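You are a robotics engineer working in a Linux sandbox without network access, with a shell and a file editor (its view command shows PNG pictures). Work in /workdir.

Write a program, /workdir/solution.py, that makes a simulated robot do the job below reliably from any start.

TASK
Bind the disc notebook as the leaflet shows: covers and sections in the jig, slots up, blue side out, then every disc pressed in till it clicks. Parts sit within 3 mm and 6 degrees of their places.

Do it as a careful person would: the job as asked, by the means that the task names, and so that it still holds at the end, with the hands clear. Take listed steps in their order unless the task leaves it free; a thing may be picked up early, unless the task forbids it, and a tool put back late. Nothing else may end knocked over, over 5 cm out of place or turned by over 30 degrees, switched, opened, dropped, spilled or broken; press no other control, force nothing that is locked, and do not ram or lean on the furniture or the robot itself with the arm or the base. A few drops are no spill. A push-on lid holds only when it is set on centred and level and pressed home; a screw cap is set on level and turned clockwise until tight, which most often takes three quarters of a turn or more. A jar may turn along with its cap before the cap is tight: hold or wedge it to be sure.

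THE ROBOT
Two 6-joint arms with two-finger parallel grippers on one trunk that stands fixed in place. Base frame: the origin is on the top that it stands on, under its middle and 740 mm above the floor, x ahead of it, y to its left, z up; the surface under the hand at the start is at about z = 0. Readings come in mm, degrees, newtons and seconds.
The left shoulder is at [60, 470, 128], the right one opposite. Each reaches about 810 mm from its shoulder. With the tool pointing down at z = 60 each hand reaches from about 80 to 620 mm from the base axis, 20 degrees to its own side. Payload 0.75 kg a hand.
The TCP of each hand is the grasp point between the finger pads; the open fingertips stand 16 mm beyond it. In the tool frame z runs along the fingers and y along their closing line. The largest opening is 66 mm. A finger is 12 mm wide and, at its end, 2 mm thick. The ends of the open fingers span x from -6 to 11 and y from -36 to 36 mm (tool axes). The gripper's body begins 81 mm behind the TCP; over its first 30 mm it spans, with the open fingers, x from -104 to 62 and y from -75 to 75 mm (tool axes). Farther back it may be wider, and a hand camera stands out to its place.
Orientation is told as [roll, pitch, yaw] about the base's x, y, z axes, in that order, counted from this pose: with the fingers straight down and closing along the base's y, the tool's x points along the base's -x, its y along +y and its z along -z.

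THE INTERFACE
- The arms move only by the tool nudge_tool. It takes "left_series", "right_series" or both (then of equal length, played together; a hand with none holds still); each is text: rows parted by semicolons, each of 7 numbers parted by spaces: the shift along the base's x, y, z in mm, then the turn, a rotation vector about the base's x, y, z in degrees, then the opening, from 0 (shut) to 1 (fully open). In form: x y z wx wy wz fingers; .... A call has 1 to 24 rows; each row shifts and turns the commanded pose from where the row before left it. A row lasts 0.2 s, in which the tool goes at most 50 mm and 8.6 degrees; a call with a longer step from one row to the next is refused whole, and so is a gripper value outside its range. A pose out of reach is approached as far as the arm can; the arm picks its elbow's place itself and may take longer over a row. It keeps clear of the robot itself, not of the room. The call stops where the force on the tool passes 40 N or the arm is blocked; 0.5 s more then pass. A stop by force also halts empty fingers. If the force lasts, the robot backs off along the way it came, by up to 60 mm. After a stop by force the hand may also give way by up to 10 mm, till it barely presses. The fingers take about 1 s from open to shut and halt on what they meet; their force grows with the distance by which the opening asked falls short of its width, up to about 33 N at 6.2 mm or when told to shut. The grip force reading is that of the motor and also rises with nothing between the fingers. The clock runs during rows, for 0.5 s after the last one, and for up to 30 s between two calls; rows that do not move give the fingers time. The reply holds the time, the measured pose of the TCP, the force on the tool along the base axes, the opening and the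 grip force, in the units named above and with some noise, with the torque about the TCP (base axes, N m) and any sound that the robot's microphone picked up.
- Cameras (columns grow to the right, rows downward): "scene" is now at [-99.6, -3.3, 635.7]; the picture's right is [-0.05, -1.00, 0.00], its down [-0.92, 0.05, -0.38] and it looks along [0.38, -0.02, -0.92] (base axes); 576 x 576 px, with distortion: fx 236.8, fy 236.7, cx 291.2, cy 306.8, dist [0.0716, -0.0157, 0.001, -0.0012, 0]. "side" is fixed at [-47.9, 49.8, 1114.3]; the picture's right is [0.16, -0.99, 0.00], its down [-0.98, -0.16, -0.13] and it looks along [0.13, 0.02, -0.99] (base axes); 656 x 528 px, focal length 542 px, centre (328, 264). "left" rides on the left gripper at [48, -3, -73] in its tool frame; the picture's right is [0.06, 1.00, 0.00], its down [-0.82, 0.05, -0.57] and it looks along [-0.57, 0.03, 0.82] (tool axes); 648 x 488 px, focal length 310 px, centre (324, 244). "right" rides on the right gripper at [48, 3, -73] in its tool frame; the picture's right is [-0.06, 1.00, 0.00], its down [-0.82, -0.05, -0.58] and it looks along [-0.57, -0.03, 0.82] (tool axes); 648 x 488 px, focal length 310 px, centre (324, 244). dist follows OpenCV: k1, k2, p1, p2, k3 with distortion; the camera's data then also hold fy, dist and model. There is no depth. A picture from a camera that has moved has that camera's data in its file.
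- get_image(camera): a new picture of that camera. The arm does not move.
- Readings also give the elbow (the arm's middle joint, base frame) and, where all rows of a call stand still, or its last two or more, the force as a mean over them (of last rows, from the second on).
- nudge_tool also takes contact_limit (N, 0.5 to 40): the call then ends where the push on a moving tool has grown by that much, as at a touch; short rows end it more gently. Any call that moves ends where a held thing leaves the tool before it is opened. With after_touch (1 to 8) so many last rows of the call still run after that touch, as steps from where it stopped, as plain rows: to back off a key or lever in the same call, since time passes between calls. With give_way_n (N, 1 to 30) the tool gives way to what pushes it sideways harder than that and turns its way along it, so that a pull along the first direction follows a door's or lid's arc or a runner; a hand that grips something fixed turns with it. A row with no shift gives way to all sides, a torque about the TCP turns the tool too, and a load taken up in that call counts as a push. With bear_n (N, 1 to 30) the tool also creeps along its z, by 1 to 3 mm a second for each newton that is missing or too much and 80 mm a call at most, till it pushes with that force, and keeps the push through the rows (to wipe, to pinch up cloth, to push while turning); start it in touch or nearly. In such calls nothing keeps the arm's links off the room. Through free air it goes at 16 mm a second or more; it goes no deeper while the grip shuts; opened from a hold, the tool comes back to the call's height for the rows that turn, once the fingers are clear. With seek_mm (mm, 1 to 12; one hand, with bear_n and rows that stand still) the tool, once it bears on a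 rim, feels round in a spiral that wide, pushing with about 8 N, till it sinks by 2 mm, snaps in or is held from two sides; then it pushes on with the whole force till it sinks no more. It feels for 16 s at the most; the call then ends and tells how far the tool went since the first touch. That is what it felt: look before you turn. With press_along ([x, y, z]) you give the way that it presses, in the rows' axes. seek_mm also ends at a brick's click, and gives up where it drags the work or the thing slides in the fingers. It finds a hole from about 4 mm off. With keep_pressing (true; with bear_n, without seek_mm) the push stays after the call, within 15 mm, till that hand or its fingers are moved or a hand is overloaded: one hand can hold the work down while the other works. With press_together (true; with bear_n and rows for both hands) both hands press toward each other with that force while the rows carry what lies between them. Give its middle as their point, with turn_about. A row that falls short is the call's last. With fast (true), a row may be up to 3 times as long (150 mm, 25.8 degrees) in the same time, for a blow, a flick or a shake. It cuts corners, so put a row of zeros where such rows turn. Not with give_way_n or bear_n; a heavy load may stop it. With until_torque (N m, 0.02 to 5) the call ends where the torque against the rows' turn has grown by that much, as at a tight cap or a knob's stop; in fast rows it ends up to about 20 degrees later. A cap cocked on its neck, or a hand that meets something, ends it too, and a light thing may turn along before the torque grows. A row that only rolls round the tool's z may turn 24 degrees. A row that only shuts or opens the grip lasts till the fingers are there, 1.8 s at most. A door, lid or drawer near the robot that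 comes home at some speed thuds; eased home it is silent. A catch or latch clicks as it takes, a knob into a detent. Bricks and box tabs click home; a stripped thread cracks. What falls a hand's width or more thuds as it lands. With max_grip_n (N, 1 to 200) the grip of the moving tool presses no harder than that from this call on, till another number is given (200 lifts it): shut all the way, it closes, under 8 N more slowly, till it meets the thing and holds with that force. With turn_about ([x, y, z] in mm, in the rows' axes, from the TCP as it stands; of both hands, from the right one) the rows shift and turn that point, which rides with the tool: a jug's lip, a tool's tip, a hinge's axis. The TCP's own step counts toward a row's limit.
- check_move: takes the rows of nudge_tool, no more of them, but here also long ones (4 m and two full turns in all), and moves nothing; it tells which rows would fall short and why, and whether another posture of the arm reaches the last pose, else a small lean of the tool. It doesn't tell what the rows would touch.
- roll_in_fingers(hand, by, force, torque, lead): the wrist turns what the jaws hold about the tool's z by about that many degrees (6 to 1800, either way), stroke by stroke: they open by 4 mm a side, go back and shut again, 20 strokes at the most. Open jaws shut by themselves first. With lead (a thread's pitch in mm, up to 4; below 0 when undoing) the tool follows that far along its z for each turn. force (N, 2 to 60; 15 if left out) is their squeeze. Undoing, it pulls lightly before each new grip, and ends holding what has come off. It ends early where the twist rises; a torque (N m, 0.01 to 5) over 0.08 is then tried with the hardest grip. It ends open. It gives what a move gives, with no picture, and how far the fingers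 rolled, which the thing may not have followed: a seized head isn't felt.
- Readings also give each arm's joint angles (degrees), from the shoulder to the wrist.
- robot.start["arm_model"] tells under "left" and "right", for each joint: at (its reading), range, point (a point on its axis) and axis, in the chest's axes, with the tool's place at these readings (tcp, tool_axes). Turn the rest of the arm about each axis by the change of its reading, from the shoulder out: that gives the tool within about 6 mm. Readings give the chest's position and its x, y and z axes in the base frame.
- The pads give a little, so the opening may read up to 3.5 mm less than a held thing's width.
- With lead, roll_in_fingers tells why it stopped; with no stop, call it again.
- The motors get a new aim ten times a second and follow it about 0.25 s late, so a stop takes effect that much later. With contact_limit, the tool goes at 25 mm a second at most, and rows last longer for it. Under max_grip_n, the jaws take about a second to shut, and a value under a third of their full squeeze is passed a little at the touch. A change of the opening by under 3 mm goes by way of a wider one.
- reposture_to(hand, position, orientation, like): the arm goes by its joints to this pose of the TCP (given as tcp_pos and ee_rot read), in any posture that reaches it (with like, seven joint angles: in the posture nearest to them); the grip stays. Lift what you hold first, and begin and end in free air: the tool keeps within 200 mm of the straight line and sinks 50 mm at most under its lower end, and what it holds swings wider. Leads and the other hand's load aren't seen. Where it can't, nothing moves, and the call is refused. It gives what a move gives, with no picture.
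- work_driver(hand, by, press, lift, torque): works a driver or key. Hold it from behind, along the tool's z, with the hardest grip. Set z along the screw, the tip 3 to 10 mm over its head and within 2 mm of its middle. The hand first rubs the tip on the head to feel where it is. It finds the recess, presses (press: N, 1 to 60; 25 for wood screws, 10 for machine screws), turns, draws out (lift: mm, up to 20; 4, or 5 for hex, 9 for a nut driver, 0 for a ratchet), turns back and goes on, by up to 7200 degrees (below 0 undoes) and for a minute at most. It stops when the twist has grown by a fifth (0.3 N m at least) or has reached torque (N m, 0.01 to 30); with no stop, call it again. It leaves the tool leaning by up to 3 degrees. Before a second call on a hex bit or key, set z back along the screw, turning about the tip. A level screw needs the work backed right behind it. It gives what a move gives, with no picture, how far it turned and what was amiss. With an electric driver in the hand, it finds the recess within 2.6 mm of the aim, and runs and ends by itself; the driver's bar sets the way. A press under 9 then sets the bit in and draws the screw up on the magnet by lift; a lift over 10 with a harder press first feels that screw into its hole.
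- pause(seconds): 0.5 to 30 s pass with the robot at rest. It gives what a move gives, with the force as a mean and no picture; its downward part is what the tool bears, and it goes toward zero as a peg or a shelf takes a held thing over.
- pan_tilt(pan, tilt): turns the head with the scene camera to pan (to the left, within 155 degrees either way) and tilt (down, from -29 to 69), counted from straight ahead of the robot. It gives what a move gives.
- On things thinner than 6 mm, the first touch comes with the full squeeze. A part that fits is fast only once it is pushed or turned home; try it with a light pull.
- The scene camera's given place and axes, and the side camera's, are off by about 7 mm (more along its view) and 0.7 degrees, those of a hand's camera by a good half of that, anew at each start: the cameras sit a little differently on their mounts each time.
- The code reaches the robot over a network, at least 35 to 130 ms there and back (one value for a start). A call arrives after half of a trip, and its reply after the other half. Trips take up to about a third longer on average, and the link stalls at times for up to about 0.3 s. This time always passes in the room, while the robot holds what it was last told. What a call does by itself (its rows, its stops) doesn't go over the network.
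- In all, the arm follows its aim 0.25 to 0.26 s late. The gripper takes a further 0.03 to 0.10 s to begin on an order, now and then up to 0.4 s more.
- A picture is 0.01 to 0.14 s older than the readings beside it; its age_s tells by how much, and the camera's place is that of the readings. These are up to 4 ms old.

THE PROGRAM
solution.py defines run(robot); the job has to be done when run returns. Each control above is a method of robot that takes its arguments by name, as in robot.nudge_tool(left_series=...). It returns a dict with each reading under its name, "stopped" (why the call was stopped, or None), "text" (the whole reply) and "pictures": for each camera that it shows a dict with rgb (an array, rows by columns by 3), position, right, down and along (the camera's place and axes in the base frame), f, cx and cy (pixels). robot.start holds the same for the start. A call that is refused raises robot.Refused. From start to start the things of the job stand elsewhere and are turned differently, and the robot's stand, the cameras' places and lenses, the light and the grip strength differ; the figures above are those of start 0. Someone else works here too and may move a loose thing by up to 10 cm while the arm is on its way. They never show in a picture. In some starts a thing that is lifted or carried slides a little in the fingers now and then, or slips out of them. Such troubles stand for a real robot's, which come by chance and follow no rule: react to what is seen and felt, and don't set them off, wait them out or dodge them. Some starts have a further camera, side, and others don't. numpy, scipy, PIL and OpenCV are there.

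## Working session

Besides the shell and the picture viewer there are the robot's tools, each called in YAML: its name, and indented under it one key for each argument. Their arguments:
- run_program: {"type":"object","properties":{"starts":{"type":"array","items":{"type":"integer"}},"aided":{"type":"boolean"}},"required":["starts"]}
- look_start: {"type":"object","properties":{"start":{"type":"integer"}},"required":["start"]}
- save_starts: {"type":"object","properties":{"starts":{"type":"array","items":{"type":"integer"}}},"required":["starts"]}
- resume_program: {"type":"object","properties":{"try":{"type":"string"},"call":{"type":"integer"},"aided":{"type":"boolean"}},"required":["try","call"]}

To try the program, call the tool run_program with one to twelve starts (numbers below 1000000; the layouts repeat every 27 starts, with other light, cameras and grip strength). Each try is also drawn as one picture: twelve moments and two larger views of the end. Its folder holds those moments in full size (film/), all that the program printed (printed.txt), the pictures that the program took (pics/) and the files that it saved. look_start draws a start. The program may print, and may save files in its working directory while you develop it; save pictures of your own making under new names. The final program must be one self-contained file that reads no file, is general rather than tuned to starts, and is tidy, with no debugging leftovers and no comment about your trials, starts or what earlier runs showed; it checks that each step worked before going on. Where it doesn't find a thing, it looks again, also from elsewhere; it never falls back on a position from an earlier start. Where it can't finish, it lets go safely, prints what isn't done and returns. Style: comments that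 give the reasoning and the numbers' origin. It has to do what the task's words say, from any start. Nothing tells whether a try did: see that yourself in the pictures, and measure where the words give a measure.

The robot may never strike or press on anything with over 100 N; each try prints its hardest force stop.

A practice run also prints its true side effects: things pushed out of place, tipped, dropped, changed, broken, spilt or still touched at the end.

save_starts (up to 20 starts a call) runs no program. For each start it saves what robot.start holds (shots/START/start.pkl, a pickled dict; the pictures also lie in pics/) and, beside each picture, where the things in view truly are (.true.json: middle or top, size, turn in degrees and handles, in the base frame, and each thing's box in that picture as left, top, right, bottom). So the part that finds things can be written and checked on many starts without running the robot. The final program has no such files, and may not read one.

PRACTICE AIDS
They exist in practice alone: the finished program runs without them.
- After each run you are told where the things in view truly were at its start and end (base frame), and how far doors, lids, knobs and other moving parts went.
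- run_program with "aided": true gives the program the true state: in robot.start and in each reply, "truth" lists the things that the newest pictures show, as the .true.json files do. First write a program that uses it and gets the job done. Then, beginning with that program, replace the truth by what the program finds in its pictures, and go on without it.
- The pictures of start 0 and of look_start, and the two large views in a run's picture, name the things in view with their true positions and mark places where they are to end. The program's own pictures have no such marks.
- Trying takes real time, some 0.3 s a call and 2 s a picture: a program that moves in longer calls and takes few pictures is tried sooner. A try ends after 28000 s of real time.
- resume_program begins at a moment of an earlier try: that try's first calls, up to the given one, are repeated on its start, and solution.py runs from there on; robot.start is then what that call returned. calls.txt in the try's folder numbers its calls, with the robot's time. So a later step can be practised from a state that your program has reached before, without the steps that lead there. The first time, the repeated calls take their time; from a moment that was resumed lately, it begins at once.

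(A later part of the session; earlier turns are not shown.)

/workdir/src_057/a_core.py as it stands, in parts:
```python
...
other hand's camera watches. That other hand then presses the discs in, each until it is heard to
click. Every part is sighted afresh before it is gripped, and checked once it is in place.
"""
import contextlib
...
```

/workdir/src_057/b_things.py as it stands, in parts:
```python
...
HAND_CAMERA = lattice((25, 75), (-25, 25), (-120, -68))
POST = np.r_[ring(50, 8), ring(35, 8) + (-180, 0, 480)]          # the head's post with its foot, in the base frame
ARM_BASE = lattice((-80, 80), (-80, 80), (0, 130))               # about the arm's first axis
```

```bash
cd /workdir && python3 - <<'E'
def sub(f,a,b):
    s=open(f).read(); assert s.count(a)==1,(f,a,s.count(a)); open(f,'w').write(s.replace(a,b))
sub('src/a_core.py','''click. Every part is sighted afresh before it is gripped, and checked once it is in place.
''','''click. Every part is sighted afresh before it is gripped, and checked once it is in place. A sheet
that slips out of the hand is looked for, picked up where it lies, and gripped anew on the table.
''')
sub('src/b_things.py',"(-180, 0, 480)]          # the head's post with its foot, in the base frame","(-180, 0, 480)]         # the head's post with its foot, in the base frame")
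E
python3 dev/final.py; python3 dev/unused.py; wc -l solution.py; grep -n "note(\|tr(self\|checkpoint\|pickle\|truth" solution.py; awk 'length>120' solution.py | wc -l; sed -n '/-- a fallen sheet/,/def show_sheet/p' solution.py; grep -n "^GRIPPER_BODY" -A4 solution.py
```

```text
2010 lines; longest 120
unused def run
undefined set()
2010 solution.py
136:        reply = getattr(self.robot, name)(**arguments)
0
    # -------------------------------------------------------- a fallen sheet

    def standing(self, colour):
        """The other sheets' poses, in the rack and in the jig."""
        middles = np.cumsum([SHEETS[c] for c in self.stacked]) - SLOT[1]
        return {**{c: self.bay(c) for c in self.in_rack() if c != colour},
                **{c: self.in_slot(y - SHEETS[c] / 2 + 1, FLOOR) for c, y in zip(self.stacked, middles)}}

    def surroundings(self, colour):
        """All that stands around a fallen sheet, as points on it and as solids."""
        sheets = self.standing(colour)
        things = [(T, SHEET[c]) for c, T in sheets.items()] + [(self.rack, rack_shape(self.bays, [])), (self.jig, JIG)]
        points = [carry(T, shape.points) for T, shape in things] + [carry(T, FACE) for T in sheets.values()]
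        return np.concatenate(points), [planes for T, shape in things for planes in placed(T, shape.solids)]

    def fit_fallen(self, colour, frame, views, wide):
        """A lost sheet's pose from near views and the head's wide one, or None."""
        _, solids = self.surroundings(colour)
        # The robot's post and the arm's base are as dark as the black cover.
        known = [POST, ARM_BASE + (*self.sheet_arm.points[0, :2], 0)]
        known += [carry(T, FACE) for T in self.standing(colour).values()]

        def fitted(start, tries):
            return best_track(views, SHEET[colour], [start], [10] * 6, (4, 3, 3, 3, 2, 2), 0.8, solids, tries)

        found = []
        for start in fallen_sheet_candidates(views + [wide], colour, frame, known) + [self.bay(colour)]:
            fit = fitted(start, 12)
            match = colour_at(views, f'{colour} face', carry(fit.T, FACE), solids)
            for T in (fit.T, fit.T @ pose((0, 0, -SHEET_HEIGHT), turn((180, 0, 0)))):
                # Shadows and the leaflet have straight edges too, so colour and notches have to show as well.
                notches = notch_contrast(views, T, solids)
                if min(fit.share, match, notches) > 0.4:
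                    found.append((fit.share + 0.3 * match + 0.25 * notches, T))
        if not found:
            return None
        fit = fitted(max(found, key=lambda item: item[0])[1], 30)
        return fit.T if fit.share > 0.48 else None

    def find_fallen(self, colour):
        """Look for a lost sheet from above the place where the hand now is. Returns its pose and the head's view."""
        arm, views = self.sheet_arm, []
        frame = upright(*(self.rack[:2, 3] + arm.planned()[:2, 3]) / 2, 0, yaw_of(self.rack))
        for each in self.arms.values():
            self.park(each)
        wide = next(self.head_views())
        arm.opening = FULL_OPENING
        for height in (TRAVEL + 20, TRAVEL + 90):
            for x, y in ((70, -75), (70, 0), (70, 75), (-50, 75), (-50, 0), (-50, -75)):
                goal = frame @ tool_pose((x, y, height), (-1, 0))
                if arm.clears(goal):
                    arm.move(goal)
                    views.append(arm.look())
            sheet = self.fit_fallen(colour, frame, views, wide)
            if sheet is not None:
                break
        else:
            return self.bay(colour), wide       # it is hardest to see there, and is looked for again from close by
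        # The fall may have jolted the rack.
        rack = best_track(views, rack_shape(self.bays, [c for c in self.in_rack() if c != colour]), [self.rack],
                          (6, 6, 0.7, 0.3, 0.3, 3), (8, 8, 0, 0, 0, 2), 0.6, placed(sheet, SHEET[colour].solids), 20)
        if rack.share > 0.48:
            self.rack = upright(*rack.T[:2, 3], 0, yaw_of(rack.T))
        return sheet, wide

    def room_gauge(self, colour):
        """A function of the tool's pose and opening: how far the hand then stays from all but the fallen sheet."""
        (points, solids), side = self.surroundings(colour), np.sign(self.sheet_arm.points[0, 1])
        # The table, and the leaflet, which leans back from 90 mm or more behind the jig's middle.
        solids += placed(self.jig, [box((-900, 900), (-900, 900), (-100, 0)),
                                    solid([(x, self.outward * y, z) for x in (-330, 330)
                                           for y, z in ((90, 0), (275, 265), (300, 0))])])

        def room(T, opening):
            # The robot does not keep its forearm off the head's post, so the wrist stays before or beside that.
            x, y, _ = carry(T, (0, 0, -200))
            hand = [finger_corners(opening).reshape(-1, 3), GRIPPER_BODY, HAND_CAMERA]
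            return min(np.hypot(max(x, 0), max(side * y, 0)) - 70, clearance(carry(T, np.concatenate(hand)), solids),
                       clearance(carry(inverse(T), points), [solid(corners) for corners in hand]))
        return room

    def plan_pick_up(self, colour, sheet):
        """The best way to take a fallen sheet: the grip (see edge_grip), the tool's pose and the opening.

        The hand may meet the sheet askew, with one fingertip on its upper face, since the sheet
        turns into line with the fingers as it is lifted.
        """
        arm, room, options = self.sheet_arm, self.room_gauge(colour), []
        grips = itertools.product((0, 1, -1, 2), np.linspace(-1, 1, 5), range(-45, 46, 15))
        # Only the blue cover's two faces differ, so any other sheet may go in turned end for end.
        for grip, spin, skew in itertools.product(grips, (0,) if colour == 'blue' else (0, 180), range(-60, 61, 10)):
            tool, upper = edge_grip(*grip), -np.sign(skew)
            # The more askew, the deeper the bite, so that the sheet's edge still comes well up the lower pad.
            tips, deeper = carry(tool, (PAD_X, 0, TIP)), abs(skew) / 6
            width = (BITE + deeper) * np.sin(np.radians(abs(skew))) + SHEETS[colour] * np.cos(np.radians(skew))
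            askew = (twist((*tips + (0, upper * SHEETS[colour] / 2 + skew / 30, -deeper), skew, 0, 0))
                     @ pose(-tips - (0, upper * width / 2, 0)) @ tool)
            entry = sheet @ upright(0, 0, 0, spin) @ inverse(on_edge(grip[0])) @ askew
            opening = width + 13
            fits = carry(inverse(tool) @ on_edge(grip[0]), FACE)[:, 2].min() > HAND_CAMERA[:, 2].max()
            spare = room(entry, opening) if entry[2, 2] < -0.4 and fits else 0
            if spare > 3:
                # In line with the sheet, with room to spare, from above, and with little turning to follow.
                cost = ((skew / 30) ** 2 + 15 / min(spare, 12) + 3 * entry[2, 2] + abs(grip[0]) / 2
                        + abs(grip[1]) / 4 + abs(grip[2]) / 90 + spin / 240)
                options.append((cost, grip, entry, opening))
        for _, grip, entry, opening in sorted(options, key=lambda option: option[0]):
            ends = entry, entry @ pose((0, 0, -45))
            if (all(room(raised(T, rise), opening) > 3 for T in ends for rise in range(0, 101, 20))
                    and all(arm.reaches(T) and arm.clears(T) for T in ends)):
                return grip, entry, opening
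        raise Unfinished(f'the {colour} sheet has fallen where the hand cannot take it')

    def close_in(self, colour, sheet, entry):
        """Bring the open fingers round the edge of a fallen sheet. Returns whether they got there."""
        arm, before = self.sheet_arm, entry @ pose((0, 0, -45))
        posture = arm.joints_for(entry)
        arm.move(at_height(arm.planned(), TURNING))
        arm.swing(at_height(before, TURNING), posture)
        arm.move(raised(before, 60))
        if not arm.lower(before, 10):
            return False
        arm.settle(before, 1.5)
        # The calibration holds less well for a tipped hand, so its own camera has the last word.
        fit = best_track([arm.look()], SHEET[colour], [sheet], (5, 5, 5, 2, 2, 2), (4, 4, 4, 1, 1, 1), 0.85,
                         self.surroundings(colour)[1], tries=30, prior=sheet)
        if fit.share > 0.5 and arm.lower(fit.T @ inverse(sheet) @ entry):
            return True
        arm.move(before, step=10)
        return False

    def lift_out(self, colour):
        """Shut the fingers on a fallen sheet and lift it high above the rest. The hand may end empty."""
        arm = self.sheet_arm
        # A hard grip on a sheet that lies askew between the pads would lever the rack aside.
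        arm.limit_grip(10)
        arm.grip(0)
        for goal in raised(arm.planned(), 130), at_height(arm.planned(), TURNING):
            # The robot may take the sheet's turning into line for its loss, and stop the call.
            lifted = any(arm.push(goal, step=12) for _ in range(3))
            arm.limit_grip(200)
            if not lifted:
                break
        if arm.grip(0) > 0.6:
            arm.held_width = min(arm.reading('opening'), SHEETS[colour])

    def show_sheet(self, colour, grip):
673:GRIPPER_BODY = lattice((-104, 62), (-75, 75), (-220, -81))       # its corners, in the tool frame
674-HAND_CAMERA = lattice((25, 75), (-25, 25), (-120, -68))
675-POST = np.r_[ring(50, 8), ring(35, 8) + (-180, 0, 480)]         # the head's post with its foot, in the base frame
676-ARM_BASE = lattice((-80, 80), (-80, 80), (0, 130))               # about the arm's first axis
677-
```

```bash
cd /workdir && grep -n "POST\b\|ARM_BASE" src/b_things.py | head; wc -l solution.py; python3 -c "import ast;ast.parse(open('solution.py').read());print('ok')"
```

```text
125:POST = np.r_[ring(50, 8), ring(35, 8) + (-180, 0, 480)]         # the head's post with its foot, in the base frame
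126:ARM_BASE = lattice((-80, 80), (-80, 80), (0, 130))               # about the arm's first axis
2010 solution.py
ok
```

```bash
cd /workdir && sed -n 115,132p src/b_things.py; python3 dev/final.py; python3 dev/unused.py; sed -n 1,200p solution.py
```

```text
JIG = jig_shape()
DISC_CROWN = lattice([0], (-8, -4, 0, 4, 8), (11, 14))           # points within a disc, clear of the stand
SHEET = {colour: Shape(*sheet_parts(colour), spacing=3.0) for colour in SHEETS}
TABS = lattice(np.r_[-84, NOTCHES[1:] - 12.5, 84], [0], [0])      # a sheet's top edge between its notches
FACE = lattice(np.linspace(-SHEET_HALF, SHEET_HALF, 20), [0], np.linspace(-SHEET_HEIGHT, 0, 12))
FINGERS = finger_shape()
GRIPPER_BODY = lattice((-104, 62), (-75, 75), (-220, -81))       # its corners, in the tool frame
HAND_CAMERA = lattice((25, 75), (-25, 25), (-120, -68))
POST = np.r_[ring(50, 8), ring(35, 8) + (-180, 0, 480)]         # the head's post with its foot, in the base frame
ARM_BASE = lattice((-80, 80), (-80, 80), (0, 130))               # about the arm's first axis
2010 lines; longest 120
unused def run
undefined set()
"""Bind the disc notebook: five sheets from the rack into the jig, then seven discs into their notches.

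The head finds the jig, the rack and the disc stand. The arms' readings are off by more than a notch
allows (about 2 mm), so each arm is first calibrated by looking at the jig from several poses.
The hand on the rack's side then stacks the sheets, from the black cover to the blue one, while the
other hand's camera watches. That other hand then presses the discs in, each until it is heard to
click. Every part is sighted afresh before it is gripped, and checked once it is in place. A sheet
that slips out of the hand is looked for, picked up where it lies, and gripped anew on the table.
"""
import contextlib
import itertools
from collections import namedtuple

import cv2
import numpy as np
from scipy.optimize import least_squares, linear_sum_assignment
from scipy.spatial import ConvexHull
from scipy.spatial.transform import Rotation


class Unfinished(Exception):
    """A step could not be done; the message says which."""


class Blocked(Unfinished):
    """A move through what should have been free air was stopped."""


class Slipped(Unfinished):
    """What the hand held has left it."""


# ------------------------------------------------------------------ geometry
# Millimetres and degrees throughout. A pose is a 4 x 4 matrix.

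def turn(vector):
    return cv2.Rodrigues(np.radians(np.asarray(vector, float)))[0]


def turn_of(R):
    """Rotation vector of R (not meant for half turns)."""
    axis = np.array([R[2, 1] - R[1, 2], R[0, 2] - R[2, 0], R[1, 0] - R[0, 1]]) / 2
    sine = np.linalg.norm(axis)
    return axis * (np.degrees(np.arctan2(sine, (np.trace(R) - 1) / 2)) / max(sine, 1e-12))


def pose(position=(0, 0, 0), R=None):
    T = np.eye(4)
    T[:3, 3] = position
    if R is not None:
        T[:3, :3] = R
    return T


def upright(x, y, z, yaw):
    return pose((x, y, z), turn((0, 0, yaw)))


def twist(x):
    return pose(x[:3], turn(x[3:]))


def inverse(T):
    return pose(-T[:3, :3].T @ T[:3, 3], T[:3, :3].T)


def carry(T, points):
    return np.asarray(points, float) @ T[:3, :3].T + T[:3, 3]


def gap(A, B):
    """Shift and turn, in the outer frame, that take pose A to pose B."""
    return np.r_[B[:3, 3] - A[:3, 3], turn_of(B[:3, :3] @ A[:3, :3].T)]


def shifted(T, x):
    """Pose T shifted, and turned about its own origin, in the outer frame."""
    return pose(T[:3, 3] + x[:3], turn(x[3:]) @ T[:3, :3] if len(x) > 3 else T[:3, :3])


def raised(T, dz):
    return shifted(T, (0, 0, dz))


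def at_height(T, z):
    return raised(T, z - T[2, 3])


def yaw_of(T):
    return np.degrees(np.arctan2(T[1, 0], T[0, 0]))


def unit(v):
    v = np.asarray(v, float)
    return v / np.maximum(np.linalg.norm(v, axis=-1, keepdims=True), 1e-12)


def lattice(xs, ys, zs):
    return np.array(list(itertools.product(xs, ys, zs)), float)


def tool_pose(position, ahead, lean=0.0):
    """Fingers down with the camera looking toward `ahead`; `lean` swings the fingers that way too."""
    x = -unit([ahead[0], ahead[1], 0])
    z = np.array([0, 0, -1.0])
    y = np.cross(z, x)
    return pose(position, turn(-lean * y) @ np.column_stack([x, y, z]))


def tips_at(position, ahead, lean=0.0):
    """The same, but with the middle of the fingertips at `position`."""
    return tool_pose(position, ahead, lean) @ pose((-PAD_X, 0, -TIP))


# ---------------------------------------------------------------------- arms

JOINTS = [0, 1, 3, 4, 5, 6]         # the third of the seven listed joints is a dummy
FULL_OPENING = 66.0
TIP = 16.0                          # the fingertips stand this far beyond the TCP
PAD_X = 2.7                         # the middle of the fingertip, along the tool's x
# Both in degrees for each joint, measured as the lag behind the aim in slow moves there and back:
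# half the difference, and the mean for each mm that a degree of the joint lifts the tool.
DEAD_BAND = np.array([0.3, 0.68, 0.5, 0.18, 0.16, 0.25])
SAG = np.array([0, 0.105, 0.085, 0, 0, 0])


class Link:
    """The robot's interface, with the newest readings."""

    def __init__(self, robot):
        self.robot = robot
        self.now = robot.start
        self.clicks = 0

    def call(self, name, **arguments):
        reply = getattr(self.robot, name)(**arguments)
        self.clicks += any(word in str(reply.get('heard')) for word in ('snap', 'click'))
        if 'left_tcp_pos' in reply:
            self.now = reply
        return reply

    def picture(self, camera):
        return self.call('get_image', camera=camera)['pictures'][camera]


class Arm:
    """One arm, commanded in true poses.

    Two errors lie between a command and the fingers. Friction leaves each joint short of its
    aim by a dead band, which the readings show and `move` adds in advance. The joints' zeros are
    off, which only pictures show; `adjust` fills in `zeros` and `mount`.
    """

    def __init__(self, link, side):
        self.link, self.side = link, side
        start = link.now
        model = start['arm_model'][side]
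        chest = pose(start['chest position'], np.array(start['chest axes']).T)
        self.at = np.array(model['at'])[JOINTS]
        self.limits = np.array(model['range'])[JOINTS]
        self.points = carry(chest, np.array(model['point'])[JOINTS])
        self.axes = unit(np.array(model['axis'])[JOINTS] @ chest[:3, :3].T)
        left, _, right = np.linalg.svd(np.array(model['tool_axes']).T)
        self.tool_at = chest @ pose(model['tcp'], left @ right)
        self.zeros = np.zeros(6)
        self.mount = self.fitted_mount = inverse(self.read_pose()) @ camera_pose(start['pictures'][side])
        self.opening = FULL_OPENING
        self.held_width = 0.0
        # The motors' aim is plan + sag + slack. `bias` is the learnt part of the sag, and `slack`
        # swings across the dead band with the joint's direction.
        self.plan = self.joints()
        self.aim = self.joints()
        self.bias, self.slack = np.zeros(6), np.zeros(6)
        self.anchored = False

    def reading(self, name):
        return self.link.now[f'{self.side}_{name}']

    def read_pose(self):
        roll, pitch, yaw = self.reading('ee_rot')
        R = turn((0, 0, yaw)) @ turn((0, pitch, 0)) @ turn((roll, 0, 0)) @ np.diag([-1.0, 1, -1])
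        return pose(self.reading('tcp_pos'), R)

    def chain(self, q):
        """Tool pose and Jacobian (per degree) at joint angles q."""
        T, points, axes = np.eye(4), [], []
        for axis, point, angle in zip(self.axes, self.points, q - self.at):
            points.append(carry(T, point))
            axes.append(T[:3, :3] @ axis)
            R = turn(axis * angle)
            T = T @ pose(point - R @ point, R)
        T = T @ self.tool_at
        return T, np.vstack([np.radians(np.cross(axes, T[:3, 3] - np.array(points))).T, np.array(axes).T])

    def solve(self, T, q, low=-np.inf, high=np.inf):
        """Joint angles for tool pose T, on the same branch as q. At a bound, the tool's direction gives way."""
        q = np.clip(q, low, high)
        weights = np.array([1, 1, 1, 0.5, 0.5, 0.5])
        for _ in range(40):
            now, jacobian = self.chain(q)
```

```bash
cd /workdir && sed -i 's|^POST = np.r_\[ring(50, 8), ring(35, 8) + (-180, 0, 480)\]         # |POST = np.r_[ring(50, 8), ring(35, 8) + (-180, 0, 480)]          # |' src/b_things.py && python3 dev/final.py && grep -n "^POST\|^ARM_BASE" solution.py && cp solution.py dev/final_059.py
```

```text
2010 lines; longest 120
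675:POST = np.r_[ring(50, 8), ring(35, 8) + (-180, 0, 480)]          # the head's post with its foot, in the base frame
676:ARM_BASE = lattice((-80, 80), (-80, 80), (0, 130))               # about the arm's first axis
```

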